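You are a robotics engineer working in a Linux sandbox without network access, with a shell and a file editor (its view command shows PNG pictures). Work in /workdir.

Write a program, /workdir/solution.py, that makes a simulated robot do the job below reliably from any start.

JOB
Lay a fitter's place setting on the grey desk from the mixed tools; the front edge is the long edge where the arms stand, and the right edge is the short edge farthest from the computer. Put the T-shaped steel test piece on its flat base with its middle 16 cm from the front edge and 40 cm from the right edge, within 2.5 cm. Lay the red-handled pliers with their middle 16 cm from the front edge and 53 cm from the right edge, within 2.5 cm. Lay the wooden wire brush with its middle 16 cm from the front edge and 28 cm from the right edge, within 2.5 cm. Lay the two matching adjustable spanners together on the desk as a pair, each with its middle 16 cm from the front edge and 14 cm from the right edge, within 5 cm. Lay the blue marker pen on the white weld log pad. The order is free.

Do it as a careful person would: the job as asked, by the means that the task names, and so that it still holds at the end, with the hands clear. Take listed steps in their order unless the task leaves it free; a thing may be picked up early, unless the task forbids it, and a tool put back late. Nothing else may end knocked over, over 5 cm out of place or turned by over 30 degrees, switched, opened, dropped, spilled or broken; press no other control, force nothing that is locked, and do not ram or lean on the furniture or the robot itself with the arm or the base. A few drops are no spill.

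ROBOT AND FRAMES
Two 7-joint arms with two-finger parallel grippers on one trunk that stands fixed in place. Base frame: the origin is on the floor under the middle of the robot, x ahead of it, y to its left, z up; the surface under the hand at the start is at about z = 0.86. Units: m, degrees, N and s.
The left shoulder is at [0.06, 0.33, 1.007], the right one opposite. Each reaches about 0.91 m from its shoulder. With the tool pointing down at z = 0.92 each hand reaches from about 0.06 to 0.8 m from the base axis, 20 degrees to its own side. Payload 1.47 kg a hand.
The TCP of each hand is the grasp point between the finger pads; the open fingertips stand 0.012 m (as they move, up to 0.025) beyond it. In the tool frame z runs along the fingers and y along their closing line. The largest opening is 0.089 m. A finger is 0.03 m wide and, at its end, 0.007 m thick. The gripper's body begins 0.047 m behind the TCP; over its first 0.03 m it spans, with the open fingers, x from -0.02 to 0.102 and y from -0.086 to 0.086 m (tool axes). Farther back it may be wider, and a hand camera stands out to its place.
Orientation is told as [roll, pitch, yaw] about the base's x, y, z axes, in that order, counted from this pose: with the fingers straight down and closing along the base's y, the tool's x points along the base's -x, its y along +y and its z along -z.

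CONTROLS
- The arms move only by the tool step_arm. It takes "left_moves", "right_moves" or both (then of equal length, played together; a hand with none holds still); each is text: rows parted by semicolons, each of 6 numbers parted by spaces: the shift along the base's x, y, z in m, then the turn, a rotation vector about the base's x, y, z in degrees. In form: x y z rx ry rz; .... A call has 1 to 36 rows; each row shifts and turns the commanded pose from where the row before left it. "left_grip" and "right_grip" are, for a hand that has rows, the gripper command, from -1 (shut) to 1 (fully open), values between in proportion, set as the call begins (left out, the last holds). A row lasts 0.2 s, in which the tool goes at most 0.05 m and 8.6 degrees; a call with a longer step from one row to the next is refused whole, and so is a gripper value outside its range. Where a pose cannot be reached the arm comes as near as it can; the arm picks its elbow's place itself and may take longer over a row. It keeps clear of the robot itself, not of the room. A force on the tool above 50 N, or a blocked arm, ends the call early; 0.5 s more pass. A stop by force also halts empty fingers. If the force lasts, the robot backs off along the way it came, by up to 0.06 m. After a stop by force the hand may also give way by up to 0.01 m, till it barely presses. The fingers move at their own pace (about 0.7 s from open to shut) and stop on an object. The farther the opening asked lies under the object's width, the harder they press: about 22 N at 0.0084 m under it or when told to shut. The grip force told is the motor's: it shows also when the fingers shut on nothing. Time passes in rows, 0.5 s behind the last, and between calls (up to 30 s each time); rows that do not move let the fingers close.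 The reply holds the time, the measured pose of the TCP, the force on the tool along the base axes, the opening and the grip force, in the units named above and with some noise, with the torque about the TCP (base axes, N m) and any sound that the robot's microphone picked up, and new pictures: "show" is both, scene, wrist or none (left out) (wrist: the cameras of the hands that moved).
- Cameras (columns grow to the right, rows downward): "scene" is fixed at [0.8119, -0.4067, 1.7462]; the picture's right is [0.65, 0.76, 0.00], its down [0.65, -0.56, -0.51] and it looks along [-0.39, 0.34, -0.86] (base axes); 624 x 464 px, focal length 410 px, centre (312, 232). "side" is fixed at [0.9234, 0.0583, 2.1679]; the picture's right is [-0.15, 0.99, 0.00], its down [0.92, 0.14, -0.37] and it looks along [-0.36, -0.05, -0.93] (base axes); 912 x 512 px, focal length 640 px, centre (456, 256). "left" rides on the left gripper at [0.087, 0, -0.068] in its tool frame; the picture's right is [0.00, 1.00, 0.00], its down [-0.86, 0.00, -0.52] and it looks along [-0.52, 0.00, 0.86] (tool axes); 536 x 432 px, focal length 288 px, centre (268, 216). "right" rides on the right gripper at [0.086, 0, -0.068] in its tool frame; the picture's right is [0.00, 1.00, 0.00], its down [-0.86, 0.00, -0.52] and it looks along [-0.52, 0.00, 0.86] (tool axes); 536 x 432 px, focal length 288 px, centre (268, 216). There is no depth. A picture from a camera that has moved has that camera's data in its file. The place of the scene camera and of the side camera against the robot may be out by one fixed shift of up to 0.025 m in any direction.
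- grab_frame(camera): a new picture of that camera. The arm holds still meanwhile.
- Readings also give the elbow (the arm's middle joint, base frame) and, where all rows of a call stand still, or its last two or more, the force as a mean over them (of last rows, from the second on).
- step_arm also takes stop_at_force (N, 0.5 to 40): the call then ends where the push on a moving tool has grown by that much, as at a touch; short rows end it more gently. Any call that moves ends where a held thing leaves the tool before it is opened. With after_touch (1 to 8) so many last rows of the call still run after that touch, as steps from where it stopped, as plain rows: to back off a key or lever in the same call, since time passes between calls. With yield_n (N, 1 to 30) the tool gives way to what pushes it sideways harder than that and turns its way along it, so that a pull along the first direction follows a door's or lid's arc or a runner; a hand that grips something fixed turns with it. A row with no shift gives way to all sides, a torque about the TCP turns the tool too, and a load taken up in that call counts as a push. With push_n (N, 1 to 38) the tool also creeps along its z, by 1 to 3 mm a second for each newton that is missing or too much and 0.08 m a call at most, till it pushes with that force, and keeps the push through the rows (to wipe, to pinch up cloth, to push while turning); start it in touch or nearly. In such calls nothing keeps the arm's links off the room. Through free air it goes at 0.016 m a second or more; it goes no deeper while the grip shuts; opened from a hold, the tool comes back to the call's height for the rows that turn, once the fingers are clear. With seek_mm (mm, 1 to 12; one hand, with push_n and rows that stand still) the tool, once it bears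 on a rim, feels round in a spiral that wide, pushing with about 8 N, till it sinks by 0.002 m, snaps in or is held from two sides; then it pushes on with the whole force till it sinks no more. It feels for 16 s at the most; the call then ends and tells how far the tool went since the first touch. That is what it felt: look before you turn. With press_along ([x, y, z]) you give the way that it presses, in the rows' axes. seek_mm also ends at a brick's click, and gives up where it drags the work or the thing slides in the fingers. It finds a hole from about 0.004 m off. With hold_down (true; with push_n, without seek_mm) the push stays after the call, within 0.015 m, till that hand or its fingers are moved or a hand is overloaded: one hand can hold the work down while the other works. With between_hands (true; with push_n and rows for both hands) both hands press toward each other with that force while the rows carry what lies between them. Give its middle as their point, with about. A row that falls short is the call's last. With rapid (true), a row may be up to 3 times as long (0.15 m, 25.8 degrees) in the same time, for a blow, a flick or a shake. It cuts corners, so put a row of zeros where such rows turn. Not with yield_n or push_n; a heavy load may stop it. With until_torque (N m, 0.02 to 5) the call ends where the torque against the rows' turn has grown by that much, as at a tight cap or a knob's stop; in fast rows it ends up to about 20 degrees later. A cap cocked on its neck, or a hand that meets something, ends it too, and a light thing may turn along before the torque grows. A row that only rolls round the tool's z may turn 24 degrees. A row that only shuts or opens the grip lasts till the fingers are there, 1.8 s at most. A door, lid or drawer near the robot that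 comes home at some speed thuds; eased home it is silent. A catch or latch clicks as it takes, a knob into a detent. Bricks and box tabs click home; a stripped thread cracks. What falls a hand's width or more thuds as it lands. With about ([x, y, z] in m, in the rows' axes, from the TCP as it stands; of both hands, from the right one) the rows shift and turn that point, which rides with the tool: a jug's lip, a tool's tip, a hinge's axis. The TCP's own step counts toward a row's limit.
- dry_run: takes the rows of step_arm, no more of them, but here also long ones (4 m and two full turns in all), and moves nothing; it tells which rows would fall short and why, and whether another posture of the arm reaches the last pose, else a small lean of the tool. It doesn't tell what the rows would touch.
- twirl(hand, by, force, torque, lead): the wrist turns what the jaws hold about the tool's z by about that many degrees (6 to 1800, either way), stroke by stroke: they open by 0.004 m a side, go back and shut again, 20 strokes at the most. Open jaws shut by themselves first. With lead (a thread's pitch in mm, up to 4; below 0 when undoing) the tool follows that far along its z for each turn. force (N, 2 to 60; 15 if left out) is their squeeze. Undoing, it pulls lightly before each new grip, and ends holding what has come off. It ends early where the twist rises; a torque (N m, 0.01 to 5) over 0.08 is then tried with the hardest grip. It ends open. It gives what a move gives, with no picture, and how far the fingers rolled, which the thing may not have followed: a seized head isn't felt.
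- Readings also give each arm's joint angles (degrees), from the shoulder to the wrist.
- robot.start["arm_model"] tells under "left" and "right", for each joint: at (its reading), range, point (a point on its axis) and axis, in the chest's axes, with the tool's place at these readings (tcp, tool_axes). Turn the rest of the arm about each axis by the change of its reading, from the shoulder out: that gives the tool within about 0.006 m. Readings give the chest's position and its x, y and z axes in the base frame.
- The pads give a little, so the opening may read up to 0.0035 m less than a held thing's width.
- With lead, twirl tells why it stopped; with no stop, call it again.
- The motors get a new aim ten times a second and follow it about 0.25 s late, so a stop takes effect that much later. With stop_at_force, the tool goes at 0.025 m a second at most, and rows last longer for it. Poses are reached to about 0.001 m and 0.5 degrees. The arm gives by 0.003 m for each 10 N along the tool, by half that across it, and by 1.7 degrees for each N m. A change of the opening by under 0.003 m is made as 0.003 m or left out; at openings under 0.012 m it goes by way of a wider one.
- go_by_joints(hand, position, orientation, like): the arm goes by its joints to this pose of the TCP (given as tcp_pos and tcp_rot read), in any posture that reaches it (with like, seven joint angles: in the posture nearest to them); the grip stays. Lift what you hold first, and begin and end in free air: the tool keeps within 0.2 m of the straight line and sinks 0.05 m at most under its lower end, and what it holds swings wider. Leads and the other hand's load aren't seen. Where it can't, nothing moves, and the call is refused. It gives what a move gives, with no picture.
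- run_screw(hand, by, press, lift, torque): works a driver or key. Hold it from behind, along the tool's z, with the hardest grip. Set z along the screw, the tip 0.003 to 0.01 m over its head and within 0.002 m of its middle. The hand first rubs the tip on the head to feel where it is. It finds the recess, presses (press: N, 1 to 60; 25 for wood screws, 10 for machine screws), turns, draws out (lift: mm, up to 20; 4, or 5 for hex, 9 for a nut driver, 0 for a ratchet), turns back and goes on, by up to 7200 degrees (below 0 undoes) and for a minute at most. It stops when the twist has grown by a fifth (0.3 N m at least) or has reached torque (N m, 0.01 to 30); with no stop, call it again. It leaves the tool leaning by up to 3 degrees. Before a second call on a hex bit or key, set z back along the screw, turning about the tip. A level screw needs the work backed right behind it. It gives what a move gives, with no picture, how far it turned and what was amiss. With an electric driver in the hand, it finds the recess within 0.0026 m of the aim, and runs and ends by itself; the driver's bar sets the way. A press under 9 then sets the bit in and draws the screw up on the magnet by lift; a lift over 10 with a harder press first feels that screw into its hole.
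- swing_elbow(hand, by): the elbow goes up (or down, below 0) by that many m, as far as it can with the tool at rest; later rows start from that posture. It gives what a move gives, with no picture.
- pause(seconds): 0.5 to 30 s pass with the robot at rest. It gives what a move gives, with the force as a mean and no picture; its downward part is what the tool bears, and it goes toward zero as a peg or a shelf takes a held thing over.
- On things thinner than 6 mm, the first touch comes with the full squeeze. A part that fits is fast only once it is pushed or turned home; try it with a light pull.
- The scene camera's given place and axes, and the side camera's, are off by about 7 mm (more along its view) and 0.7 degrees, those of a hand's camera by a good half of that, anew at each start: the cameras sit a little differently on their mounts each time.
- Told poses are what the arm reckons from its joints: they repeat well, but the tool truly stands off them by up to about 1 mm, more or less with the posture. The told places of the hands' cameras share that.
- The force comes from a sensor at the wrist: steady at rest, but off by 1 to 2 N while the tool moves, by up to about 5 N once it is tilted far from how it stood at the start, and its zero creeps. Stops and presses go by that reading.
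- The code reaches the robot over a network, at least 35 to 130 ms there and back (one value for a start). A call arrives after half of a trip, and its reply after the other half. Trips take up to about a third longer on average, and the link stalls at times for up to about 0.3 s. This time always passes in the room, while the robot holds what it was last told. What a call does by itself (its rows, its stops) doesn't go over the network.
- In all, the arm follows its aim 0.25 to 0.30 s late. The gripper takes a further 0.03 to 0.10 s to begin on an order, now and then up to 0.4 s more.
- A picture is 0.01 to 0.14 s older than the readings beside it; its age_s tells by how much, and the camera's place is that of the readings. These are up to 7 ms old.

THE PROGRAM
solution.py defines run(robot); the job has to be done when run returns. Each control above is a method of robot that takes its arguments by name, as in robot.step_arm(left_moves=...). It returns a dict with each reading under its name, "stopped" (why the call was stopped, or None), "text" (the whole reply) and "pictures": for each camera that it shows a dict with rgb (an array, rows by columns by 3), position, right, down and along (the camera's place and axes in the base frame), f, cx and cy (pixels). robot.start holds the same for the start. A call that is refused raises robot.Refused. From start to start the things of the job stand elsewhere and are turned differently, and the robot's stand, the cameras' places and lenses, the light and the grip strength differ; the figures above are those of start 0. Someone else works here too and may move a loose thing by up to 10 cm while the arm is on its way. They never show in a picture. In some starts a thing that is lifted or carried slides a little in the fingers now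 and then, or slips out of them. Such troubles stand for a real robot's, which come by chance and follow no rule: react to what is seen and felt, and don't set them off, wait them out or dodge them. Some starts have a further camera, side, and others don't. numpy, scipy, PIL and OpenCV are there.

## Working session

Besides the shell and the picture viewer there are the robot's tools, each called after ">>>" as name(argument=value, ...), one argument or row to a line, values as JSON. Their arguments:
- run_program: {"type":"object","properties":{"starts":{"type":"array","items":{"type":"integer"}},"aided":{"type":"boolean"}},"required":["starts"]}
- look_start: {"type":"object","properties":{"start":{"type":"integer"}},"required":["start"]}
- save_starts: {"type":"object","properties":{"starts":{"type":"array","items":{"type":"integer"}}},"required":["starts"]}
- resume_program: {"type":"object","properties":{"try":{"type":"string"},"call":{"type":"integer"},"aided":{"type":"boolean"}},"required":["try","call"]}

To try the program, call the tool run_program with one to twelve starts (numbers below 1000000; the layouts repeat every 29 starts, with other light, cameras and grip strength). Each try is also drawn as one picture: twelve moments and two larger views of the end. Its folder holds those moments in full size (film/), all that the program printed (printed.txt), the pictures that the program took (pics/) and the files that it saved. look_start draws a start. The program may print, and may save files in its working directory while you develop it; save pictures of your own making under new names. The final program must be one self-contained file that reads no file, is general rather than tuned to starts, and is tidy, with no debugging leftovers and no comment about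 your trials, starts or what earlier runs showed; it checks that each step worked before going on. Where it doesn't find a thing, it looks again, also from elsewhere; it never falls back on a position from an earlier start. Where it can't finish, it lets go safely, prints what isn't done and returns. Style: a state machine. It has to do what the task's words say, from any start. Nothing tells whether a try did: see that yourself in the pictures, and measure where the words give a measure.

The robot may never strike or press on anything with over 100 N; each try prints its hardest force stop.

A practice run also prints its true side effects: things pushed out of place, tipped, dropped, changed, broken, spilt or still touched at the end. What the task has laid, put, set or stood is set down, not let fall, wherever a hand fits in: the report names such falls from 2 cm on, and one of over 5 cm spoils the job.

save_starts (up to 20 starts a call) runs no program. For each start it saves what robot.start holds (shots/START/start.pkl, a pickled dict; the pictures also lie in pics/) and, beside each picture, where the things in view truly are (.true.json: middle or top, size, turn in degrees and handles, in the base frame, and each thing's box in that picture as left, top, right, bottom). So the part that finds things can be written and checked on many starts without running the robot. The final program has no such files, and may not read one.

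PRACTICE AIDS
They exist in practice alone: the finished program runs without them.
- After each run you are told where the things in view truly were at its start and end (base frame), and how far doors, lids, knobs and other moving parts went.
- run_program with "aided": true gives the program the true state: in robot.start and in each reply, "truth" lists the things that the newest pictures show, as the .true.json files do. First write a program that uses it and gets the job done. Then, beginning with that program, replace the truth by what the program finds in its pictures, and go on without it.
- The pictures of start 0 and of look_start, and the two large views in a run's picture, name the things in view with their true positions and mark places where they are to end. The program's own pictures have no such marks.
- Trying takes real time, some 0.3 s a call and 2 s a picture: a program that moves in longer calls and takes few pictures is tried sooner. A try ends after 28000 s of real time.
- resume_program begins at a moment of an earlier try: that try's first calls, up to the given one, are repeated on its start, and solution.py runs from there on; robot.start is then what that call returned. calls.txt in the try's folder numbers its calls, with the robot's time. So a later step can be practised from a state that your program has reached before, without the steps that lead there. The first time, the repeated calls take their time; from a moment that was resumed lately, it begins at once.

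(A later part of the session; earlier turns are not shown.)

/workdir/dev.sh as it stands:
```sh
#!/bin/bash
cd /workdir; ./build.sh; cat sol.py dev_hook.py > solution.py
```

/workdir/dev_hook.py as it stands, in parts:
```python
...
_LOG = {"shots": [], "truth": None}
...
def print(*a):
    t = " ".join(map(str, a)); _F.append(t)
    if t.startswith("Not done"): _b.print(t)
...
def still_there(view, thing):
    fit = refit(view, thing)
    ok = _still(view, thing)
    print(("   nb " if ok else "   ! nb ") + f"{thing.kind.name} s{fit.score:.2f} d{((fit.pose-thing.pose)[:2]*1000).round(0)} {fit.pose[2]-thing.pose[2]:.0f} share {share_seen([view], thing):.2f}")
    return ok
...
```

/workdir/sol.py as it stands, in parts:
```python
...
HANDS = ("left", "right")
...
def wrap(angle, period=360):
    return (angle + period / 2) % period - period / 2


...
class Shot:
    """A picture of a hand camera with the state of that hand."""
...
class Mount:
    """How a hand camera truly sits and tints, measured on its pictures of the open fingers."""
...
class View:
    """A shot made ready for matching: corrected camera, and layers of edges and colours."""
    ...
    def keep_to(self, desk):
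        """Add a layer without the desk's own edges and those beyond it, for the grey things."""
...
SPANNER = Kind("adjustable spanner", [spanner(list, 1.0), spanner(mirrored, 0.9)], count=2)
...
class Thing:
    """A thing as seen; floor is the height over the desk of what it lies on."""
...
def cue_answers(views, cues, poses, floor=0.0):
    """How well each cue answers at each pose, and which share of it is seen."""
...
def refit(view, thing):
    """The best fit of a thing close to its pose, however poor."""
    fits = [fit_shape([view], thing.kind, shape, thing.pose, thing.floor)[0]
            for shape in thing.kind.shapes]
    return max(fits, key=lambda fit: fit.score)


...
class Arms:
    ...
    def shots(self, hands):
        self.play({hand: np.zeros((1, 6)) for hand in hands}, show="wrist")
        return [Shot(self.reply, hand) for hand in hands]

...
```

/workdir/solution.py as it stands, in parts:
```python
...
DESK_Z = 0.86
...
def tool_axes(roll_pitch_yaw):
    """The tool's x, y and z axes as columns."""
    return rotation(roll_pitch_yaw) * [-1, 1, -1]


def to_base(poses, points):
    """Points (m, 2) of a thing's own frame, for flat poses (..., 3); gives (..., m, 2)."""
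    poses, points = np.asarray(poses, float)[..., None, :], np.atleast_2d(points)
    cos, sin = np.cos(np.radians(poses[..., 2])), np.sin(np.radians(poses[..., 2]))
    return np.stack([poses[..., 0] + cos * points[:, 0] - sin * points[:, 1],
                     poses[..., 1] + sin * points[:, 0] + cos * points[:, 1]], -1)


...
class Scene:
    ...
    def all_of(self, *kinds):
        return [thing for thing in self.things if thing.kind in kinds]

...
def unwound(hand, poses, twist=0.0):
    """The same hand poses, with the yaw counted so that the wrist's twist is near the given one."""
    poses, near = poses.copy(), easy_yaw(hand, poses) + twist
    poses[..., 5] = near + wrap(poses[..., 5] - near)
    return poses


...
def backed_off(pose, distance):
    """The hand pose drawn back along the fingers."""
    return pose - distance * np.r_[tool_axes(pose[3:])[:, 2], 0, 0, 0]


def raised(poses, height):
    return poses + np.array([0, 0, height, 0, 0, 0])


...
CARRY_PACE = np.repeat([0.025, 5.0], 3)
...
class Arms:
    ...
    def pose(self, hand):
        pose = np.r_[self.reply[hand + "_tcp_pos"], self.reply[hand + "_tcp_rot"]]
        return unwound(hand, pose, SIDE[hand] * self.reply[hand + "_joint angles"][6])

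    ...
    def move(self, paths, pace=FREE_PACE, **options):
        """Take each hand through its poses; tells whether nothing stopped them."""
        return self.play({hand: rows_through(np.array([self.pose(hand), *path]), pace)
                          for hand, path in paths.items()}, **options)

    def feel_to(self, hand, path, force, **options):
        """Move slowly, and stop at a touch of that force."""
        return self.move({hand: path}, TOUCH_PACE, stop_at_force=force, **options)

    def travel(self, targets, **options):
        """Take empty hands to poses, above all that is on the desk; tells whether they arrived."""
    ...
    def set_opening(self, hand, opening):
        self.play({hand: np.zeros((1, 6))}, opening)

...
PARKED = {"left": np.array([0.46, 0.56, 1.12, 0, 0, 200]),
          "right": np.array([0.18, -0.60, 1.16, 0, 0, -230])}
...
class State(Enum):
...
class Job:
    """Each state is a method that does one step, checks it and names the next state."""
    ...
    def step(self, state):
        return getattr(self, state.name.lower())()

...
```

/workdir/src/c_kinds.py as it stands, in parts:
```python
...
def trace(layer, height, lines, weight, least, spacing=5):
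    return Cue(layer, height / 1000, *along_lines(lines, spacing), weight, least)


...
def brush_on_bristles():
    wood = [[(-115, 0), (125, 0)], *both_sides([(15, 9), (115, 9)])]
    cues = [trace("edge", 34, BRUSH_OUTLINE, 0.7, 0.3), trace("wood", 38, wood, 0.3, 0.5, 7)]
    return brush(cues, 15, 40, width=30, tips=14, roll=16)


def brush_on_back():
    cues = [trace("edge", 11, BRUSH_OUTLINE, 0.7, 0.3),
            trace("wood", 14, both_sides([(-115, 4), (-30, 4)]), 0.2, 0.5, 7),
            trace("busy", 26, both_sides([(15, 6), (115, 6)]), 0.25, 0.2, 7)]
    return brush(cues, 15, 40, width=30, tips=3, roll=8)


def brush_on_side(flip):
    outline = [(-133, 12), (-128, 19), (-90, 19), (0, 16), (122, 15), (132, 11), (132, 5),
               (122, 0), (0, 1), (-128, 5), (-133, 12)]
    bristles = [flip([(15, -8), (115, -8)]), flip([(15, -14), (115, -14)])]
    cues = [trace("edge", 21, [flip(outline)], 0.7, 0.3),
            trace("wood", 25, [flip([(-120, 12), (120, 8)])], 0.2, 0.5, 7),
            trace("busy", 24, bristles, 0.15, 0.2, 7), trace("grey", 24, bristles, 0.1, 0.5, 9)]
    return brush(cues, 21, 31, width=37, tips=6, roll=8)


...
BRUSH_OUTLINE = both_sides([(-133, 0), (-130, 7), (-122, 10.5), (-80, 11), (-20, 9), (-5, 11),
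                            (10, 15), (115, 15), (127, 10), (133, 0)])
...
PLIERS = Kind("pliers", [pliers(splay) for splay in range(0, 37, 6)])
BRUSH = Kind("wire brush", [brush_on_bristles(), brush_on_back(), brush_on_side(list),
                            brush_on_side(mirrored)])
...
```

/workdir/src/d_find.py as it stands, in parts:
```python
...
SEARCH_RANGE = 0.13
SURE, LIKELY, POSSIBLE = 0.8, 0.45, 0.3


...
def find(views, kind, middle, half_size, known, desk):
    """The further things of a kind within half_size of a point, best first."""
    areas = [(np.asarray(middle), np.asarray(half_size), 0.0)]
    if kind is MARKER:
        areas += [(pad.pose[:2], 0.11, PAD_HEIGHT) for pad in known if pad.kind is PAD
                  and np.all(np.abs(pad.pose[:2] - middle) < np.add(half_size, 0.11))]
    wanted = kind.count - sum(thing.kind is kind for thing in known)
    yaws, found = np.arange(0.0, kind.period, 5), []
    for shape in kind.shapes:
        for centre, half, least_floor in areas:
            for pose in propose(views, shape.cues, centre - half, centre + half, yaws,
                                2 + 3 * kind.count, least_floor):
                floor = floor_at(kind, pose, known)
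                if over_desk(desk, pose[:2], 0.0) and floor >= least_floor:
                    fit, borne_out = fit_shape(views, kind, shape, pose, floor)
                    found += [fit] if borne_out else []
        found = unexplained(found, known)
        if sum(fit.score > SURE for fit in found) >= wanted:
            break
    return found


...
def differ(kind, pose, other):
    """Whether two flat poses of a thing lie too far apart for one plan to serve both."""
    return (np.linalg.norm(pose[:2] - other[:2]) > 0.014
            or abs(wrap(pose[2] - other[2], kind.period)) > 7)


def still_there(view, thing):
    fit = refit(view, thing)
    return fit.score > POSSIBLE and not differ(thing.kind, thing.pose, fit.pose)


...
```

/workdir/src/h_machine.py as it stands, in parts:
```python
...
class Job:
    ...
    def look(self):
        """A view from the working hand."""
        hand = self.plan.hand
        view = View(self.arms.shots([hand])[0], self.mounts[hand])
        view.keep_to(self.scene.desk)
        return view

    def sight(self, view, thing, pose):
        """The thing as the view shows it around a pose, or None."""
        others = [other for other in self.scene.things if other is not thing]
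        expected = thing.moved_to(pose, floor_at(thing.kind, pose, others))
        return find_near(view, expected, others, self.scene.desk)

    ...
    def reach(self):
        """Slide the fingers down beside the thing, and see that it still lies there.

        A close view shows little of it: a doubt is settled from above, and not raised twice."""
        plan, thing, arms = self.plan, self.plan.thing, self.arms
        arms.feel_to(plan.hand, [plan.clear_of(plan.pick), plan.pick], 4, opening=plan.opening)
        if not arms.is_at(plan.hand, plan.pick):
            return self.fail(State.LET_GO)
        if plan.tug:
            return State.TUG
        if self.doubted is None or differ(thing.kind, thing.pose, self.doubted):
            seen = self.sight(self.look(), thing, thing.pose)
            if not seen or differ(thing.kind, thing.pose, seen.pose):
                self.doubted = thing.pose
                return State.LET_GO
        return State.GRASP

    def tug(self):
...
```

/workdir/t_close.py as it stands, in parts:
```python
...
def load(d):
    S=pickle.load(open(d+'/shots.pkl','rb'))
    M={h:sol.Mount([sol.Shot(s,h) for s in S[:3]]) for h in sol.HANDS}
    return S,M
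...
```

```bash
cd /workdir; python3 - <<'EOF'
p='src/c_kinds.py'; s=open(p).read()
s=s.replace('trace("edge", 34, BRUSH_OUTLINE','trace("edge", 39, BRUSH_OUTLINE').replace('trace("edge", 11, BRUSH_OUTLINE','trace("edge", 15, BRUSH_OUTLINE').replace('trace("edge", 21, [flip(outline)]','trace("edge", 23, [flip(outline)]')
s=s.replace('''trace("wood", 25, [flip([(-120, 12), (120, 8)])], 0.2, 0.5, 7),
            trace("busy", 24, bristles, 0.15, 0.2, 7), trace("grey", 24, bristles, 0.1, 0.5, 9)]''','''trace("wood", 25, [flip([(-120, 12), (120, 8)])], 0.1, 0.5, 7),
            trace("busy", 24, bristles, 0.3, 0.25, 7), trace("grey", 24, bristles, 0.05, 0.5, 9)]''')
open(p,'w').write(s)
p='src/d_find.py'; s=open(p).read()
s=s.replace('''        if sum(fit.score > SURE for fit in found) >= wanted:''','''        if shape is kind.shapes[0] and sum(fit.score > SURE for fit in found) >= wanted:''')
s=s.replace('''    """The further things of a kind within half_size of a point, best first."""''','''    """The further things of a kind within half_size of a point, best first.

    The rarer shapes are tried only where the usual one leaves a doubt."""''')
open(p,'w').write(s)
EOF
cat > exp4.py <<'EOF'

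_normal = Job.run
def _exp(self):
    self.step(State.SURVEY); arms = self.arms
    b = self.scene.all_of(PLIERS)[0]; hand = "left"
    arms.travel({"right": PARKED["right"]})
    p = unwound(hand, np.r_[to_base(b.pose, [-0.055, 0])[0], DESK_Z + 0.028, 0, 0, b.pose[2] + 180])
    arms.travel({hand: raised(p, 0.06)}, opening=0.0)
    arms.feel_to(hand, [p], 5); arms.set_opening(hand, 0.035 + 0.035 * (int(b.pose[0] * 1000) % 2))
    arms.move({hand: [raised(p, 0.1)]}); arms.travel({"left": PARKED["left"]})
    b = self.scene.all_of(BRUSH)[0]; hand = "right"; x, y = b.pose[:2]
    way = 1 if self.scene.desk[1] < -0.42 else -1
    p = unwound(hand, np.array([x + 0.035, y, DESK_Z + 0.04, way * 31, 0, 180.]))
    p[1] += -0.012 * tool_axes(p[3:])[1, 2]
    arms.travel({hand: backed_off(p, 0.06)}, opening=0.06)
    arms.feel_to(hand, [p], 5); arms.set_opening(hand, 0)
    q = raised(p, 0.03); q2 = q.copy(); q2[3] = -way * 31
    arms.move({hand: [q, q2]}, CARRY_PACE)
    arms.feel_to(hand, [raised(q2, -0.035)], 4); arms.set_opening(hand, 0.075)
    arms.move({hand: [backed_off(arms.pose(hand), 0.07)]}, CARRY_PACE)
    _normal(self)
Job.run = _exp
EOF
./dev.sh; cat exp4.py >> solution.py
```

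```text
(no output)
```

>>> run_program(
  starts=[19,21,16,10],
  aided=true,
)

```text
start 19: the program ran to its end; ended at 304 s after 132 calls; force stops 0; side effects: none; picture: runs/015_start19/film.png
truly, at the start (base frame, m): steel test piece middle [0.463, -0.08, 0.882], turned 90.0 degrees; grey desk top top [0.54, -0.15, 0.86], turned 0.0 degrees; pliers middle [0.408, 0.159, 0.868], turned 0.0 degrees; wire brush middle [0.573, -0.278, 0.88], turned 0.0 degrees; adjustable spanner middle [0.716, -0.212, 0.868], turned -179.0 degrees; adjustable spanner middle [0.709, -0.005, 0.868], turned -8.0 degrees; marker pen middle [0.314, 0.34, 0.869], turned -33.0 degrees; weld log pad middle [0.726, 0.279, 0.866], turned -2.0 degrees; spanner middle [0.645, -0.115, 0.864], turned 0.0 degrees
truly, at the end (base frame, m): steel test piece middle [0.354, -0.052, 0.882], turned 180.0 degrees; grey desk top top [0.54, -0.15, 0.86], turned 0.0 degrees; pliers middle [0.365, 0.071, 0.868], turned 0.0 degrees; wire brush middle [0.362, -0.173, 0.874], turned 0.0 degrees; adjustable spanner middle [0.359, -0.343, 0.868], turned 180.0 degrees; adjustable spanner middle [0.355, -0.279, 0.868], turned 180.0 degrees; marker pen middle [0.726, 0.275, 0.881], turned -2.0 degrees; weld log pad middle [0.726, 0.279, 0.866], turned -2.0 degrees; spanner middle [0.645, -0.115, 0.864], turned 0.0 degrees
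truly, parts that move: desk drawer slides from 0 (shut) to 85 (open) mm: 0 at the start, 0 to 0 on the way, 0 at the end

start 21: the program ran to its end; ended at 289 s after 118 calls; force stops 0; side effects: none; picture: runs/015_start21/film.png
truly, at the start (base frame, m): steel test piece middle [0.445, -0.02, 0.882], turned 90.0 degrees; grey desk top top [0.54, -0.2, 0.86], turned 0.0 degrees; pliers middle [0.41, 0.175, 0.868], turned 0.0 degrees; wire brush middle [0.524, -0.354, 0.88], turned 0.0 degrees; adjustable spanner middle [0.804, -0.283, 0.868], turned 161.0 degrees; adjustable spanner middle [0.782, -0.075, 0.868], turned 17.0 degrees; marker pen middle [0.35, 0.271, 0.869], turned 152.0 degrees; weld log pad middle [0.647, 0.235, 0.866], turned 8.0 degrees
truly, at the end (base frame, m): steel test piece middle [0.361, -0.099, 0.882], turned 0.0 degrees; grey desk top top [0.54, -0.2, 0.86], turned 0.0 degrees; pliers middle [0.364, 0.023, 0.868], turned -1.0 degrees; wire brush middle [0.36, -0.221, 0.874], turned 0.0 degrees; adjustable spanner middle [0.36, -0.391, 0.868], turned 180.0 degrees; adjustable spanner middle [0.365, -0.327, 0.868], turned -180.0 degrees; marker pen middle [0.649, 0.237, 0.881], turned -172.0 degrees; weld log pad middle [0.647, 0.235, 0.866], turned 8.0 degrees; spanner middle [0.727, -0.165, 0.864], turned 0.0 degrees
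truly, parts that move: desk drawer slides from 0 (shut) to 85 (open) mm: 0 at the start, 0 to 0 on the way, 0 at the end

start 16: the program ran to its end; ended at 287 s after 119 calls; force stops 0; side effects: none; picture: runs/015_start16/film.png
truly, at the start (base frame, m): steel test piece middle [0.485, 0.041, 0.882], turned 90.0 degrees; grey desk top top [0.59, -0.15, 0.86], turned 0.0 degrees; pliers middle [0.41, 0.167, 0.868], turned 0.0 degrees; wire brush middle [0.586, -0.301, 0.88], turned 0.0 degrees; adjustable spanner middle [0.715, -0.231, 0.868], turned 176.0 degrees; adjustable spanner middle [0.7, -0.058, 0.868], turned 0.0 degrees; marker pen middle [0.47, 0.268, 0.869], turned -73.0 degrees; weld log pad middle [0.762, 0.282, 0.866], turned -129.0 degrees
truly, at the end (base frame, m): steel test piece middle [0.41, -0.05, 0.882], turned 0.0 degrees; grey desk top top [0.59, -0.15, 0.86], turned 0.0 degrees; pliers middle [0.418, 0.074, 0.868], turned 1.0 degrees; wire brush middle [0.412, -0.171, 0.874], turned 0.0 degrees; adjustable spanner middle [0.413, -0.341, 0.868], turned 180.0 degrees; adjustable spanner middle [0.417, -0.276, 0.868], turned 179.0 degrees; marker pen middle [0.762, 0.281, 0.881], turned -129.0 degrees; weld log pad middle [0.762, 0.282, 0.866], turned -129.0 degrees; spanner middle [0.73, -0.163, 0.864], turned 0.0 degrees
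truly, parts that move: desk drawer slides from 0 (shut) to 85 (open) mm: 0 at the start, 0 to 0 on the way, 0 at the end

start 10: the program ran to its end; ended at 284 s after 110 calls; force stops 0; side effects: none; picture: runs/015_start10/film.png
truly, at the start (base frame, m): steel test piece middle [0.345, 0.095, 0.882], turned 90.0 degrees; grey desk top top [0.54, -0.1, 0.86], turned 0.0 degrees; pliers middle [0.325, 0.194, 0.868], turned 0.0 degrees; wire brush middle [0.554, -0.258, 0.88], turned 0.0 degrees; adjustable spanner middle [0.635, -0.143, 0.868], turned 0.0 degrees; adjustable spanner middle [0.644, 0.042, 0.868], turned -164.0 degrees; marker pen middle [0.253, 0.359, 0.869], turned 36.0 degrees; weld log pad middle [0.78, 0.368, 0.866], turned 180.0 degrees; spanner middle [0.644, -0.065, 0.864], turned 0.0 degrees
truly, at the end (base frame, m): steel test piece middle [0.361, -0.001, 0.882], turned 0.0 degrees; grey desk top top [0.54, -0.1, 0.86], turned 0.0 degrees; pliers middle [0.361, 0.123, 0.868], turned 1.0 degrees; wire brush middle [0.36, -0.119, 0.88], turned 0.0 degrees; adjustable spanner middle [0.363, -0.229, 0.868], turned 0.0 degrees; adjustable spanner middle [0.363, -0.293, 0.868], turned 0.0 degrees; marker pen middle [0.778, 0.373, 0.881], turned 135.0 degrees; weld log pad middle [0.78, 0.368, 0.866], turned 180.0 degrees; spanner middle [0.644, -0.065, 0.864], turned 0.0 degrees
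truly, parts that move: desk drawer slides from 0 (shut) to 85 (open) mm: 0 at the start, 0 to 0 on the way, 0 at the end
```

```bash
cd /workdir; python3 brief.py 015 | cut -c1-200; grep -h -A2 "SHAPE" runs/015_start*/log.txt | grep -v "^--" | sed 's/  */ /g;s/M \[[^]]*\]//' | cut -c1-140 | grep -v "spanner" | head -70
```

```text
== runs/015_start10
  s  #14 t46 r n13 g9.00 [0.5896, -0.2806, 0.9321] [-30.9, 0.3, -180.0] F [0.1, 0.8, 1.3] w 0.06 0.2 E 0.202 stopped in row 8 (right hand): the force on the tool changed by as much as was asked; the c
  s  #17 t52 r n8 g9.00 [0.589, -0.2628, 0.9104] [31.1, -0.3, 179.8] F [-0.9, -0.5, 0.4] w 0.0 22.0 E 0.1751 stopped in row 7 (right hand): the force on the tool changed by as much as was asked; the c
  e  pliers [ 0.321 0.2 -1.688] s0.87 fl0.0 err [-1. 6. -9.] z0.868 tilt1
  e APPROACH -> REACH cpu1.0 pliers [ 0.325 0.202 -1.5 ] s0.87 err [ 3. 8. -8.] z0.868 tilt1
   adjR steR pliR marL wirR adjR | elbow room 0.055
== runs/015_start16
  s  #17 t54 r n7 g9.00 [0.6202, -0.2935, 0.9027] [-30.8, 0.1, -180.0] F [0.1, -1.0, -1.1] w 0.0309 26.3 E 0.2272 stopped in row 7 (right hand): the force on the tool changed by as much as was asked; 
  e  pliers [ 0.405 0.173 356.875] s0.84 fl0.0 err [ 1. 9. -13.] z0.868 tilt1
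  e APPROACH -> REACH cpu1.0 pliers [ 0.403 0.174 356.5 ] s0.81 err [ -1. 10. -14.] z0.868 tilt1
   marL steL pliR wirR adjR adjR adjR | elbow room 0.095
== runs/015_start19
  s  #17 t54 r n7 g9.00 [0.6077, -0.2725, 0.9001] [-31.0, 0.1, -179.9] F [0.4, -0.6, 0.6] w 0.0315 23.9 E 0.216 stopped in row 7 (right hand): the force on the tool changed by as much as was asked; th
  e  pliers [ 0.403 0.162 -1.125] s0.83 fl0.0 err [-3. 3. -7.] z0.868 tilt1
  e  adjustable spanner [ 0.72 -0.209 180.75 ] s0.68 fl0.0 err [3. 4. 5.] z0.868 tilt0
  e APPROACH -> REACH cpu1.1 pliers [ 0.402 0.164 -0.562] s0.84 err [-4. 5. -7.] z0.868 tilt1
  ! REACH -> LET_GO cpu0.6 adjustable spanner [ 0.716 -0.213 177.062] s0.88 err [-36. 88. -4.] z0.868 tilt0 | adjustable spanner right grip [0.003 0. 0.026 0. 0. 0. ] fro
  c  adjustable spanner [ 0.753 -0.302 181.625] s0.87 err [ 1. -1. 1.] z0.868 tilt0 offgoal [396. 42.] 2
  ! REACH -> LET_GO cpu0.6 adjustable spanner [ 0.752 -0.301 182.375] s0.85 err [-0. -0. 1.] z0.868 tilt0 | adjustable spanner right grip [0.001 0. 0.028 0. 7. 0. ] fro
  c  adjustable spanner [ 0.752 -0.301 -177.5 ] s0.85 err [ 0. -0. 2.] z0.868 tilt0 offgoal [394. 43.] 3
  ! REACH -> LET_GO cpu0.6 adjustable spanner [ 0.706 -0.006 352.562] s0.84 err [-3. -1. 1.] z0.868 tilt0 | adjustable spanner right grip [ 0.006 0. 0.029 0. -14. 0. ] 
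  c  adjustable spanner [ 0.706 -0.006 352.562] s0.83 err [-3. -1. 1.] z0.868 tilt0 offgoal [348. 274.] 173
   pliL marL steR wirR adjR adjR adjR adjR adjR | elbow room 0.084
== runs/015_start21
  s  #17 t53 r n7 g9.00 [0.5558, -0.3467, 0.9013] [-31.1, 0.1, 180.0] F [-1.1, 0.3, 0.8] w 0.0308 28.1 E 0.186 stopped in row 7 (right hand): the force on the tool changed by as much as was asked; the
  e  pliers [0.411 0.11 4.062] s0.85 fl0.0 err [-1. 5. -6.] z0.868 tilt1
  e APPROACH -> REACH cpu1.0 pliers [0.409 0.109 5.188] s0.89 err [-3. 4. -5.] z0.868 tilt1
   marL wirR adjR steR pliR adjR adjR | elbow room 0.136
 near APPROACH pliers s0.87 d[4. 2.] 0 SHAPE3
APPROACH -> REACH cpu1.0 pliers [ 0.325 0.202 -1.5 ] s0.87 err [ 3. 8. -8.] z0.868 tilt1
 #54 t145 r n23 g0.97 [0.3427, 0.2012, 0.8842] [0.2, -0.3, -1.3] F [0.1, -0.1, 0.2]  w 0.0887 0.1 J7 -130.0 E 0.0909 
 near REACH pliers s0.71 d[ 7. -0.] 0 SHAPE3
REACH -> GRASP cpu1.0 pliers [ 0.325 0.202 -1.5 ] s0.87 err [ 3. 8. -8.] z0.868 tilt1
 #56 t148 r n1 g-1.00 [0.3428, 0.2017, 0.886] [0.4, -0.3, -1.3] F [0.8, 0.7, 2.9]  w 0.0484 27.5 J7 -129.9 E 0.0909 
 near APPROACH pliers s0.81 d[-2. 1.] -0 SHAPE4
APPROACH -> REACH cpu1.0 pliers [ 0.403 0.174 356.5 ] s0.81 err [ -1. 10. -14.] z0.868 tilt1
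 #55 t150 r n22 g1.00 [0.4236, 0.1722, 0.8846] [0.1, -0.1, 176.3] F [-0.2, 0.2, -0.5]  w 0.0888 0.1 J7 73.1 E 0.2441 
 near REACH pliers s0.76 d[-9. 0.] -0 SHAPE5
REACH -> GRASP cpu1.0 pliers [ 0.403 0.174 356.5 ] s0.81 err [ -1. 10. -14.] z0.868 tilt1
 #57 t153 r n1 g-1.00 [0.4236, 0.1725, 0.8874] [0.1, 0.0, 176.3] F [-1.2, -2.0, 4.5]  w 0.0489 26.5 J7 73.0 E 0.2441 
 near APPROACH wire brush s0.99 d[ 1. -2.] 0 SHAPE3
APPROACH -> REACH cpu1.1 wire brush [ 0.585 -0.284 -0.562] s0.99 err [-1. -2. -1.] z0.874 tilt83
 #67 t173 r n22 g0.24 [0.62, -0.2868, 0.893] [-7.9, -0.1, 179.5] F [-0.2, -0.5, -0.3]  w 0.0543 0.1 J7 8.2 E 0.2179 
 near REACH wire brush s0.69 d[-5. 1.] -0 SHAPE3
REACH -> GRASP cpu1.1 wire brush [ 0.585 -0.284 -0.562] s0.99 err [-1. -2. -1.] z0.874 tilt83
 #69 t176 r n1 g-1.00 [0.6205, -0.287, 0.8935] [-8.0, -0.3, 179.5] F [0.3, -0.2, 2.3]  w 0.0396 27.1 J7 8.1 E 0.219 
 near CHECK wire brush s0.99 d[-0. -3.] -1 SHAPE3
CHECK -> CHOOSE cpu1.2 wire brush [ 0.412 -0.173 -360.45 ] s0.99 err [-0. -2. -0.] z0.874 tilt83 offgoal [ 0. -3.] -0
 near APPROACH pliers s0.84 d[-1. 3.] 1 SHAPE3
APPROACH -> REACH cpu1.1 pliers [ 0.402 0.164 -0.562] s0.84 err [-4. 5. -7.] z0.868 tilt1
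 #30 t93 l n22 g0.97 [0.4192, 0.1645, 0.8849] [-0.3, 0.0, 179.6] F [0.0, 0.1, -0.1]  w 0.0889 0.1 J7 25.3 E 0.0739 
 near REACH pliers s0.78 d[-3. 0.] -1 SHAPE3
REACH -> GRASP cpu1.1 pliers [ 0.402 0.164 -0.562] s0.84 err [-4. 5. -7.] z0.868 tilt1
 #32 t96 l n1 g-1.00 [0.4196, 0.1639, 0.8869] [-0.3, 0.2, 179.6] F [0.3, -0.2, 3.1]  w 0.0493 27.1 J7 25.3 E 0.073 
 near APPROACH wire brush s0.96 d[-0. 1.] 0 SHAPE3
APPROACH -> REACH cpu1.1 wire brush [ 0.57 -0.26 0. ] s0.96 err [-2. -1. 0.] z0.874 tilt83
 #67 t169 r n22 g0.24 [0.5893, -0.2588, 0.8903] [0.3, -0.1, 179.8] F [0.0, 0.0, 0.1]  w 0.0549 0.1 J7 15.2 E 0.1989 
 near REACH wire brush s0.71 d[-3. 1.] -0 SHAPE3
REACH -> GRASP cpu1.1 wire brush [ 0.57 -0.26 0. ] s0.96 err [-2. -1. 0.] z0.874 tilt83
 #69 t173 r n1 g-1.00 [0.5893, -0.2588, 0.8906] [0.4, 0.0, 179.8] F [-0.1, -0.2, 2.6]  w 0.0371 28.0 J7 15.3 E 0.1992 
 near CHECK wire brush s0.98 d[ 5. -2.] 0 SHAPE3
CHECK -> CHOOSE cpu1.1 wire brush [ 0.363 -0.173 -360.2 ] s0.98 err [ 1. -0. -0.] z0.874 tilt83 offgoal [ 5. -1.] -0
 #81 t195 r n1 g-0.10 [0.713, -0.2125, 0.8863] [-0.2, 0.2, 177.1] F [0.1, -0.1, 0.1]  w 0.0395 0.0 J7 23.0 E 0.3051 
 near APPROACH wire brush s0.98 d[ 4. -0.] 1 SHAPE3
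APPROACH -> REACH cpu1.1 wire brush [ 0.523 -0.337 -0.188] s0.98 err [-1. -0. -0.] z0.874 tilt83
 #43 t121 r n22 g0.24 [0.5579, -0.3372, 0.8903] [0.2, -0.2, 179.8] F [0.1, -0.4, 0.5]  w 0.0547 0.0 J7 -3.0 E 0.1652 
 near REACH wire brush s0.80 d[2. 1.] 0 SHAPE3
REACH -> GRASP cpu1.1 wire brush [ 0.523 -0.337 -0.188] s0.98 err [-1. -0. -0.] z0.874 tilt83
 #45 t124 r n1 g-1.00 [0.5579, -0.3372, 0.8907] [0.2, -0.2, 179.8] F [0.1, -0.5, 0.4]  w 0.0369 28.3 J7 -3.0 E 0.1641 
 near CHECK wire brush s0.97 d[-5. -2.] -0 SHAPE3
CHECK -> CHOOSE cpu1.1 wire brush [ 0.356 -0.222 -360.388] s0.97 err [-4. -1. -0.] z0.874 tilt83 offgoal [-4. -2.] -0
 near APPROACH pliers s0.89 d[-2. -0.] 1 SHAPE2
APPROACH -> REACH cpu1.0 pliers [0.409 0.109 5.188] s0.89 err [-3. 4. -5.] z0.868 tilt1
 #79 t195 r n22 g0.81 [0.4228, 0.1114, 0.8848] [0.0, 0.1, -174.6] F [0.0, -0.4, 0.3]  w 0.0809 0.1 J7 46.7 E 0.1711 
 near REACH pliers s0.82 d[-1. 0.] -1 SHAPE2
REACH -> GRASP cpu1.0 pliers [0.409 0.109 5.188] s0.89 err [-3. 4. -5.] z0.868 tilt1
 #81 t199 r n1 g-1.00 [0.4234, 0.1114, 0.8865] [-0.2, 0.2, -174.6] F [-0.5, -0.9, 3.0]  w 0.049 27.6 J7 46.6 E 0.1711 
```

```bash
cd /workdir; cat > t_reach.py <<'EOF'
import pickle, numpy as np, glob, sys
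from sol import *
np.set_printoptions(precision=2,suppress=True,linewidth=200)
rng=np.random.default_rng(0); R=[]
for run in sorted(glob.glob('runs/01[125]_start*')):
    S=pickle.load(open(f'{run}/shots.pkl','rb'))
    m={h:Mount([Shot(s,h) for s in S[:3]]) for h in HANDS}
    for s in S:
        if s['state']=='REACH' and s['thing'][0]=='adjustable spanner':
            h=list(s['pictures'])[0]; v=View(Shot(s,h),m[h]); v.keep_to(s['thing'][3]); pose=s['thing'][1]
            d=min((np.linalg.norm(np.array(t['centre'][:2])-pose[:2]) for t in s['truth'] if t['name']=='adjustable spanner'),default=1)
            flip=abs(wrap(s[h+'_tcp_rot'][2]-pose[2]))<90
            f=refit(v,Thing(SPANNER,SPANNER.shapes[0],pose)); a,sh=cue_answers([v],f.shape.cues,f.pose[None])
            print(run[5:],s['n'],'MOVED' if d>.02 else '     ','handle' if flip else 'head  ','%.2f'%f.score,a[:,0],sh[:,0],(f.pose-pose)[:2]*1000)
EOF
python3 t_reach.py | sort -k4,5 | awk '/MOVED/ || /handle/ || NR%5==0'
```

```text
012_start22 49       head   0.62 [0.71 0.19 0.32 1.  ] [0.5 1.  1.  0.7] [ 1.5  -1.25]
011_start12 12       head   0.66 [0.63 0.29 0.57 1.  ] [0.63 0.97 1.   0.8 ] [-2.75 -0.75]
011_start0 34       head   0.68 [0.56 0.47 0.37 1.  ] [0.77 0.88 1.   0.9 ] [-3.25  2.25]
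011_start9 98       head   0.69 [0.78 0.2  0.45 1.  ] [0.5  0.74 0.88 0.65] [-1.25 -1.  ]
015_start10 31       head   0.71 [0.7  0.37 0.37 1.  ] [0.7  0.93 1.   0.85] [-2.5   0.75]
011_start26 49       head   0.73 [0.62 0.47 0.49 1.  ] [0.77 0.74 0.94 0.9 ] [-1.25  1.  ]
012_start15 47       head   0.75 [0.75 0.35 0.51 1.  ] [0.63 0.95 1.   0.8 ] [-1.  0.]
012_start21 37       handle 0.48 [0.53 0.19 0.   1.  ] [0.95 0.1  0.   0.8 ] [ 1.75 -0.25]
015_start21 56       handle 0.48 [0.53 0.18 0.   1.  ] [0.95 0.1  0.   0.8 ] [ 2.   -0.25]
011_start11 74       handle 0.48 [0.56 0.15 0.   1.  ] [0.98 0.1  0.   0.75] [1.   0.25]
011_start26 74       handle 0.50 [0.7  0.04 0.   1.  ] [0.92 0.1  0.   0.75] [2.25 0.  ]
012_start18 50       handle 0.51 [0.66 0.1  0.   1.  ] [0.92 0.09 0.   0.75] [-0.75  0.25]
011_start8 76       handle 0.52 [0.71 0.07 0.   1.  ] [0.97 0.07 0.   0.75] [1.5 0. ]
012_start19 74       handle 0.53 [0.79 0.   0.   1.  ] [0.83 0.   0.   0.7 ] [-1.5  1. ]
015_start19 109       handle 0.54 [0.79 0.   0.   1.  ] [0.83 0.   0.   0.65] [-1.    0.25]
011_start7 74       handle 0.56 [0.76 0.08 0.   1.  ] [0.92 0.07 0.   0.75] [-4.75 -2.75]
015_start19 89       handle 0.59 [0.71 0.1  0.34 1.  ] [0.93 0.1  0.25 0.9 ] [4.25 0.  ]
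011_start6 12       handle 0.59 [0.72 0.06 0.47 1.  ] [0.93 0.12 0.25 0.9 ] [-3.25  0.25]
011_start6 63       handle 0.59 [0.73 0.16 0.09 1.  ] [0.87 0.14 0.44 0.95] [ 3.25 -1.  ]
011_start10 36       handle 0.61 [0.83 0.12 0.   1.  ] [0.97 0.14 0.   0.8 ] [-1.75 -0.25]
012_start14 12       handle 0.62 [0.79 0.13 0.2  1.  ] [0.87 0.12 0.25 0.9 ] [ 4.5 -3. ]
012_start16 37       handle 0.63 [0.66 0.17 0.55 1.  ] [0.8  0.16 0.44 0.9 ] [ 0.5 -1. ]
015_start16 80       handle 0.65 [0.72 0.13 0.69 1.  ] [0.83 0.12 0.44 0.95] [-2.    0.25]
012_start21 85       handle 0.67 [0.74 0.21 0.48 1.  ] [0.78 0.16 0.25 0.95] [-5.75  0.25]
015_start21 104       handle 0.68 [0.73 0.17 0.68 1.  ] [0.85 0.14 0.44 0.95] [ 1.25 -3.25]
012_start16 95       handle 0.68 [0.8  0.18 0.42 1.  ] [0.68 0.19 0.31 0.9 ] [-3.5 -4.5]
012_start19 50       handle 0.71 [0.76 0.17 0.76 1.  ] [0.87 0.21 0.5  1.  ] [ 4.75 -0.25]
015_start16 105       handle 0.72 [0.76 0.18 0.8  1.  ] [0.77 0.12 0.5  0.9 ] [-2.5   0.25]
015_start19 80 MOVED handle 0.14 [0.04 0.04 0.02 1.  ] [0.87 0.19 0.5  0.95] [5.5  0.75]
011_start6 50 MOVED handle 0.21 [0.23 0.02 0.   1.  ] [0.85 0.02 0.   0.75] [-6.75  2.25]
011_start0 12 MOVED head   0.20 [0.02 0.19 0.   1.  ] [0.5  0.74 0.88 0.95] [4.   6.25]
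```

```bash
cd /workdir; grep -h " nb " runs/01[125]_start*/log.txt | sed 's/.* s\([0-9.]*\) d/\1 &/' | sort -n | head -8; grep -h " nb " runs/01[125]_start*/log.txt | wc -l; grep -h "near REACH" runs/01[125]_start*/log.txt | grep -v spanner| sed 's/.* s\([0-9.]*\) d/\1 &/' | sort -n | head -12
python3 - <<'EOF'
p='src/h_machine.py'; s=open(p).read()
s=s.replace('''        if self.doubted is None or differ(thing.kind, thing.pose, self.doubted):
            seen = self.sight(self.look(), thing, thing.pose)
            if not seen or differ(thing.kind, thing.pose, seen.pose):
                self.doubted = thing.pose
                return State.LET_GO
        return State.GRASP
''','''        settled = self.doubted is not None and not differ(thing.kind, thing.pose, self.doubted)
        if settled or still_there(self.look(), thing):
            return State.GRASP
        self.doubted = thing.pose
        return State.LET_GO
''')
open(p,'w').write(s)
p='src/d_find.py'; s=open(p).read()
s=s.replace('0.8, 0.45, 0.3\n','0.8, 0.45, 0.38\n')
open(p,'w').write(s)
p='dev_hook.py'; s=open(p).read()
s=s.replace('''f"{thing.kind.name} s{fit.score:.2f} d''','''f"{_LOG['state']} {thing.kind.name} s{fit.score:.2f} d''')
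open(p,'w').write(s)
EOF
./dev.sh
```

```text
0.63    nb plain spanner s0.63 d[ 1. -2.] 1 share 0.90
0.68    nb plain spanner s0.68 d[2. 3.] -1 share 0.88
0.69    nb plain spanner s0.69 d[-2.  2.] -3 share 1.00
0.69    nb plain spanner s0.69 d[2. 0.] 0 share 0.95
0.71    nb plain spanner s0.71 d[-1.  6.] 2 share 1.00
0.71    nb plain spanner s0.71 d[1. 2.] 1 share 0.90
0.71    nb steel test piece s0.71 d[-1. -4.] 0 share 0.86
0.72    nb plain spanner s0.72 d[-1.  6.] 2 share 0.98
49
   near REACH steel test piece None
   near REACH wire brush None
0.45    near REACH wire brush s0.45 d[-5.  4.] -3
0.46    near REACH pliers s0.46 d[-54. -28.] -77
0.61    near REACH steel test piece s0.61 d[-0.  1.] 0
0.61    near REACH steel test piece s0.61 d[-1.  2.] 0
0.61    near REACH steel test piece s0.61 d[0. 2.] 1
0.62    near REACH wire brush s0.62 d[-2. -3.] 1
0.64    near REACH steel test piece s0.64 d[ 1. -1.] 0
0.65    near REACH steel test piece s0.65 d[-1.  2.] -0
0.66    near REACH steel test piece s0.66 d[ 2. -1.] -2
0.67    near REACH steel test piece s0.67 d[-2.  2.] -2
```

>>> run_program(
  starts=[23,24,25,27,28,1,3,4,5,17],
  aided=true,
)

```text
start 23: the program ran to its end; ended at 209 s after 90 calls; force stops 0; side effects: none; picture: runs/016_start23/film.png
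truly, at the start (base frame, m): steel test piece middle [0.454, 0.046, 0.882], turned 90.0 degrees; grey desk top top [0.59, -0.15, 0.86], turned 0.0 degrees; pliers middle [0.389, 0.173, 0.868], turned 0.0 degrees; wire brush middle [0.592, -0.413, 0.88], turned 0.0 degrees; adjustable spanner middle [0.832, -0.276, 0.868], turned -166.0 degrees; adjustable spanner middle [0.811, 0.02, 0.868], turned -168.0 degrees; marker pen middle [0.368, 0.284, 0.869], turned 88.0 degrees; weld log pad middle [0.612, 0.262, 0.866], turned 177.0 degrees
truly, at the end (base frame, m): steel test piece middle [0.41, -0.05, 0.882], turned 0.0 degrees; grey desk top top [0.59, -0.15, 0.86], turned 0.0 degrees; pliers middle [0.412, 0.072, 0.868], turned 0.0 degrees; wire brush middle [0.408, -0.171, 0.88], turned 0.0 degrees; adjustable spanner middle [0.409, -0.342, 0.868], turned 179.0 degrees; adjustable spanner middle [0.41, -0.278, 0.868], turned 180.0 degrees; marker pen middle [0.612, 0.263, 0.881], turned 177.0 degrees; weld log pad middle [0.612, 0.262, 0.866], turned 177.0 degrees; spanner middle [0.73, -0.147, 0.864], turned 0.0 degrees
truly, parts that move: desk drawer slides from 0 (shut) to 85 (open) mm: 0 at the start, 0 to 0 on the way, 0 at the end

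start 24: the program ran to its end; ended at 203 s after 88 calls; force stops 0; side effects: none; picture: runs/016_start24/film.png
truly, at the start (base frame, m): steel test piece middle [0.534, 0.029, 0.882], turned 90.0 degrees; grey desk top top [0.59, -0.15, 0.86], turned 0.0 degrees; pliers middle [0.369, 0.222, 0.868], turned 0.0 degrees; wire brush middle [0.759, -0.416, 0.88], turned 0.0 degrees; adjustable spanner middle [0.71, -0.254, 0.868], turned -57.0 degrees; adjustable spanner middle [0.715, 0.024, 0.868], turned 84.0 degrees; marker pen middle [0.293, 0.325, 0.869], turned -35.0 degrees; weld log pad middle [0.667, 0.281, 0.866], turned -164.0 degrees
truly, at the end (base frame, m): steel test piece middle [0.409, -0.048, 0.882], turned 0.0 degrees; grey desk top top [0.59, -0.15, 0.86], turned 0.0 degrees; pliers middle [0.403, 0.073, 0.868], turned -1.0 degrees; wire brush middle [0.41, -0.17, 0.88], turned 0.0 degrees; adjustable spanner middle [0.412, -0.343, 0.868], turned 0.0 degrees; adjustable spanner middle [0.41, -0.279, 0.868], turned 0.0 degrees; marker pen middle [0.669, 0.281, 0.881], turned 16.0 degrees; weld log pad middle [0.667, 0.281, 0.866], turned -164.0 degrees
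truly, parts that move: desk drawer slides from 0 (shut) to 85 (open) mm: 0 at the start, 0 to 0 on the way, 0 at the end

start 25: the program ran to its end; ended at 257 s after 110 calls; force stops 0; side effects: none; picture: runs/016_start25/film.png
truly, at the start (base frame, m): steel test piece middle [0.383, 0.008, 0.882], turned 90.0 degrees; grey desk top top [0.54, -0.2, 0.86], turned 0.0 degrees; pliers middle [0.385, 0.17, 0.868], turned 0.0 degrees; wire brush middle [0.464, -0.427, 0.88], turned 0.0 degrees; adjustable spanner middle [0.756, -0.42, 0.868], turned 48.0 degrees; adjustable spanner middle [0.76, -0.097, 0.868], turned -152.0 degrees; marker pen middle [0.284, 0.278, 0.869], turned 129.0 degrees; weld log pad middle [0.616, 0.223, 0.866], turned -170.0 degrees; spanner middle [0.68, -0.202, 0.864], turned 0.0 degrees; hex key middle [0.78, 0.06, 0.862], turned 0.0 degrees
truly, at the end (base frame, m): steel test piece middle [0.362, -0.099, 0.882], turned 0.0 degrees; grey desk top top [0.54, -0.2, 0.86], turned 0.0 degrees; pliers middle [0.36, 0.023, 0.868], turned 0.0 degrees; wire brush middle [0.359, -0.219, 0.88], turned 0.0 degrees; adjustable spanner middle [0.36, -0.328, 0.868], turned 0.0 degrees; adjustable spanner middle [0.363, -0.392, 0.868], turned 0.0 degrees; marker pen middle [0.618, 0.226, 0.881], turned -169.0 degrees; weld log pad middle [0.616, 0.223, 0.866], turned -169.0 degrees; spanner middle [0.68, -0.202, 0.864], turned 0.0 degrees
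truly, parts that move: desk drawer slides from 0 (shut) to 85 (open) mm: 0 at the start, 0 to 0 on the way, 0 at the end

start 27: the program ran to its end; ended at 259 s after 123 calls; force stops 0; side effects: none; picture: runs/016_start27/film.png
truly, at the start (base frame, m): steel test piece middle [0.489, -0.024, 0.882], turned 90.0 degrees; grey desk top top [0.59, -0.15, 0.86], turned 0.0 degrees; pliers middle [0.488, 0.196, 0.868], turned 0.0 degrees; wire brush middle [0.736, -0.369, 0.88], turned 0.0 degrees; adjustable spanner middle [0.717, -0.223, 0.868], turned -13.0 degrees; adjustable spanner middle [0.759, -0.043, 0.868], turned 174.0 degrees; marker pen middle [0.407, 0.325, 0.869], turned -119.0 degrees; weld log pad middle [0.792, 0.288, 0.866], turned -156.0 degrees
truly, at the end (base frame, m): steel test piece middle [0.415, -0.047, 0.882], turned 0.0 degrees; grey desk top top [0.59, -0.15, 0.86], turned 0.0 degrees; pliers middle [0.413, 0.073, 0.868], turned -1.0 degrees; wire brush middle [0.411, -0.169, 0.88], turned 0.0 degrees; adjustable spanner middle [0.419, -0.342, 0.868], turned 0.0 degrees; adjustable spanner middle [0.415, -0.278, 0.868], turned 0.0 degrees; marker pen middle [0.793, 0.289, 0.881], turned -156.0 degrees; weld log pad middle [0.792, 0.288, 0.866], turned -156.0 degrees; spanner middle [0.691, -0.115, 0.864], turned 0.0 degrees
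truly, parts that move: desk drawer slides from 0 (shut) to 85 (open) mm: 0 at the start, 0 to 0 on the way, 0 at the end

start 28: the program ran to its end; ended at 211 s after 89 calls; force stops 0; side effects: none; picture: runs/016_start28/film.png
truly, at the start (base frame, m): steel test piece middle [0.493, 0.09, 0.882], turned 90.0 degrees; grey desk top top [0.54, -0.1, 0.86], turned 0.0 degrees; pliers middle [0.302, 0.401, 0.868], turned 0.0 degrees; wire brush middle [0.653, -0.298, 0.88], turned 0.0 degrees; adjustable spanner middle [0.673, -0.216, 0.868], turned -8.0 degrees; adjustable spanner middle [0.681, 0.059, 0.868], turned 103.0 degrees; marker pen middle [0.251, 0.281, 0.869], turned 19.0 degrees; weld log pad middle [0.701, 0.306, 0.866], turned 169.0 degrees; spanner middle [0.68, -0.103, 0.864], turned 0.0 degrees
truly, at the end (base frame, m): steel test piece middle [0.361, 0.0, 0.882], turned 0.0 degrees; grey desk top top [0.54, -0.1, 0.86], turned 0.0 degrees; pliers middle [0.361, 0.122, 0.868], turned 0.0 degrees; wire brush middle [0.357, -0.121, 0.88], turned 0.0 degrees; adjustable spanner middle [0.361, -0.294, 0.868], turned 0.0 degrees; adjustable spanner middle [0.352, -0.229, 0.868], turned 0.0 degrees; marker pen middle [0.701, 0.297, 0.881], turned -11.0 degrees; weld log pad middle [0.7, 0.3, 0.866], turned 169.0 degrees; spanner middle [0.68, -0.103, 0.864], turned 0.0 degrees
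truly, parts that move: desk drawer slides from 0 (shut) to 85 (open) mm: 0 at the start, 0 to 0 on the way, 0 at the end

start 1: the program ran to its end; ended at 232 s after 99 calls; force stops 0; side effects: none; picture: runs/016_start1/film.png
truly, at the start (base frame, m): steel test piece middle [0.513, -0.026, 0.882], turned 90.0 degrees; grey desk top top [0.54, -0.15, 0.86], turned 0.0 degrees; pliers middle [0.599, 0.134, 0.868], turned 0.0 degrees; wire brush middle [0.705, -0.359, 0.88], turned 0.0 degrees; adjustable spanner middle [0.796, -0.238, 0.868], turned -169.0 degrees; adjustable spanner middle [0.749, 0.006, 0.868], turned -170.0 degrees; marker pen middle [0.248, 0.292, 0.869], turned -111.0 degrees; weld log pad middle [0.701, 0.285, 0.866], turned 8.0 degrees
truly, at the end (base frame, m): steel test piece middle [0.361, -0.049, 0.882], turned 0.0 degrees; grey desk top top [0.54, -0.15, 0.86], turned 0.0 degrees; pliers middle [0.36, 0.073, 0.868], turned 0.0 degrees; wire brush middle [0.359, -0.168, 0.88], turned -1.0 degrees; adjustable spanner middle [0.358, -0.34, 0.868], turned 180.0 degrees; adjustable spanner middle [0.359, -0.277, 0.868], turned 180.0 degrees; marker pen middle [0.705, 0.284, 0.881], turned -172.0 degrees; weld log pad middle [0.702, 0.283, 0.866], turned 8.0 degrees
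truly, parts that move: desk drawer slides from 0 (shut) to 85 (open) mm: 0 at the start, 0 to 0 on the way, 0 at the end

start 3: the program ran to its end; ended at 236 s after 110 calls; force stops 0; side effects: none; picture: runs/016_start3/film.png
truly, at the start (base frame, m): steel test piece middle [0.727, 0.118, 0.882], turned 90.0 degrees; grey desk top top [0.59, -0.15, 0.86], turned 0.0 degrees; pliers middle [0.523, 0.055, 0.868], turned 0.0 degrees; wire brush middle [0.655, -0.281, 0.88], turned 0.0 degrees; adjustable spanner middle [0.756, -0.22, 0.868], turned 0.0 degrees; adjustable spanner middle [0.739, -0.009, 0.868], turned 12.0 degrees; marker pen middle [0.465, 0.26, 0.869], turned 21.0 degrees; weld log pad middle [0.706, 0.285, 0.866], turned 8.0 degrees
truly, at the end (base frame, m): steel test piece middle [0.41, -0.052, 0.882], turned 180.0 degrees; grey desk top top [0.59, -0.15, 0.86], turned 0.0 degrees; pliers middle [0.411, 0.071, 0.868], turned 0.0 degrees; wire brush middle [0.407, -0.17, 0.88], turned 0.0 degrees; adjustable spanner middle [0.411, -0.28, 0.868], turned 0.0 degrees; adjustable spanner middle [0.413, -0.344, 0.868], turned 0.0 degrees; marker pen middle [0.707, 0.282, 0.881], turned 8.0 degrees; weld log pad middle [0.706, 0.285, 0.866], turned 8.0 degrees
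truly, parts that move: desk drawer slides from 0 (shut) to 85 (open) mm: 0 at the start, 0 to 0 on the way, 0 at the end

start 4: the program ran to its end; ended at 265 s after 122 calls; force stops 0; side effects: none; picture: runs/016_start4/film.png
truly, at the start (base frame, m): steel test piece middle [0.572, -0.069, 0.882], turned 90.0 degrees; grey desk top top [0.64, -0.1, 0.86], turned 0.0 degrees; pliers middle [0.488, 0.23, 0.868], turned 0.0 degrees; wire brush middle [0.837, -0.343, 0.88], turned 0.0 degrees; adjustable spanner middle [0.83, -0.208, 0.868], turned 151.0 degrees; adjustable spanner middle [0.796, 0.081, 0.868], turned -167.0 degrees; marker pen middle [0.518, 0.371, 0.869], turned 84.0 degrees; weld log pad middle [0.738, 0.3, 0.866], turned -6.0 degrees
truly, at the end (base frame, m): steel test piece middle [0.46, 0.0, 0.882], turned -180.0 degrees; grey desk top top [0.64, -0.1, 0.86], turned 0.0 degrees; pliers middle [0.461, 0.123, 0.868], turned 0.0 degrees; wire brush middle [0.462, -0.119, 0.88], turned 0.0 degrees; adjustable spanner middle [0.461, -0.292, 0.868], turned 180.0 degrees; adjustable spanner middle [0.46, -0.227, 0.868], turned 180.0 degrees; marker pen middle [0.738, 0.301, 0.881], turned 174.0 degrees; weld log pad middle [0.738, 0.3, 0.866], turned -6.0 degrees

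start 5: the program ran to its end; ended at 204 s after 88 calls; force stops 0; side effects: none; picture: runs/016_start5/film.png
truly, at the start (base frame, m): steel test piece middle [0.481, 0.115, 0.882], turned 90.0 degrees; grey desk top top [0.54, -0.1, 0.86], turned 0.0 degrees; pliers middle [0.387, 0.297, 0.868], turned 0.0 degrees; wire brush middle [0.762, -0.289, 0.88], turned 0.0 degrees; adjustable spanner middle [0.718, -0.191, 0.868], turned -7.0 degrees; adjustable spanner middle [0.667, -0.008, 0.868], turned -15.0 degrees; marker pen middle [0.272, 0.376, 0.869], turned 163.0 degrees; weld log pad middle [0.709, 0.334, 0.866], turned -46.0 degrees; spanner middle [0.68, -0.116, 0.864], turned 0.0 degrees
truly, at the end (base frame, m): steel test piece middle [0.364, 0.001, 0.882], turned 0.0 degrees; grey desk top top [0.54, -0.1, 0.86], turned 0.0 degrees; pliers middle [0.353, 0.123, 0.868], turned -1.0 degrees; wire brush middle [0.362, -0.119, 0.88], turned 0.0 degrees; adjustable spanner middle [0.364, -0.292, 0.868], turned 1.0 degrees; adjustable spanner middle [0.362, -0.23, 0.868], turned 0.0 degrees; marker pen middle [0.695, 0.354, 0.881], turned 134.0 degrees; weld log pad middle [0.709, 0.334, 0.866], turned -46.0 degrees; spanner middle [0.68, -0.116, 0.864], turned 0.0 degrees
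truly, parts that move: desk drawer slides from 0 (shut) to 85 (open) mm: 0 at the start, 0 to 0 on the way, 0 at the end

start 17: the program ran to its end; ended at 310 s after 135 calls; force stops 0; side effects: none; picture: runs/016_start17/film.png
truly, at the start (base frame, m): steel test piece middle [0.569, 0.081, 0.882], turned 90.0 degrees; grey desk top top [0.59, -0.15, 0.86], turned 0.0 degrees; pliers middle [0.375, 0.186, 0.868], turned 0.0 degrees; wire brush middle [0.535, -0.404, 0.88], turned 0.0 degrees; adjustable spanner middle [0.713, -0.289, 0.868], turned 13.0 degrees; adjustable spanner middle [0.742, -0.066, 0.868], turned -162.0 degrees; marker pen middle [0.36, 0.314, 0.869], turned 133.0 degrees; weld log pad middle [0.82, 0.266, 0.866], turned -137.0 degrees
truly, at the end (base frame, m): steel test piece middle [0.407, -0.049, 0.882], turned 0.0 degrees; grey desk top top [0.59, -0.15, 0.86], turned 0.0 degrees; pliers middle [0.412, 0.073, 0.868], turned -1.0 degrees; wire brush middle [0.413, -0.17, 0.874], turned -1.0 degrees; adjustable spanner middle [0.41, -0.28, 0.868], turned 1.0 degrees; adjustable spanner middle [0.407, -0.344, 0.868], turned 1.0 degrees; marker pen middle [0.824, 0.263, 0.881], turned 28.0 degrees; weld log pad middle [0.82, 0.266, 0.866], turned -137.0 degrees; spanner middle [0.73, -0.168, 0.864], turned 0.0 degrees
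truly, parts that move: desk drawer slides from 0 (shut) to 85 (open) mm: 0 at the start, 0 to 0 on the way, 0 at the end
```

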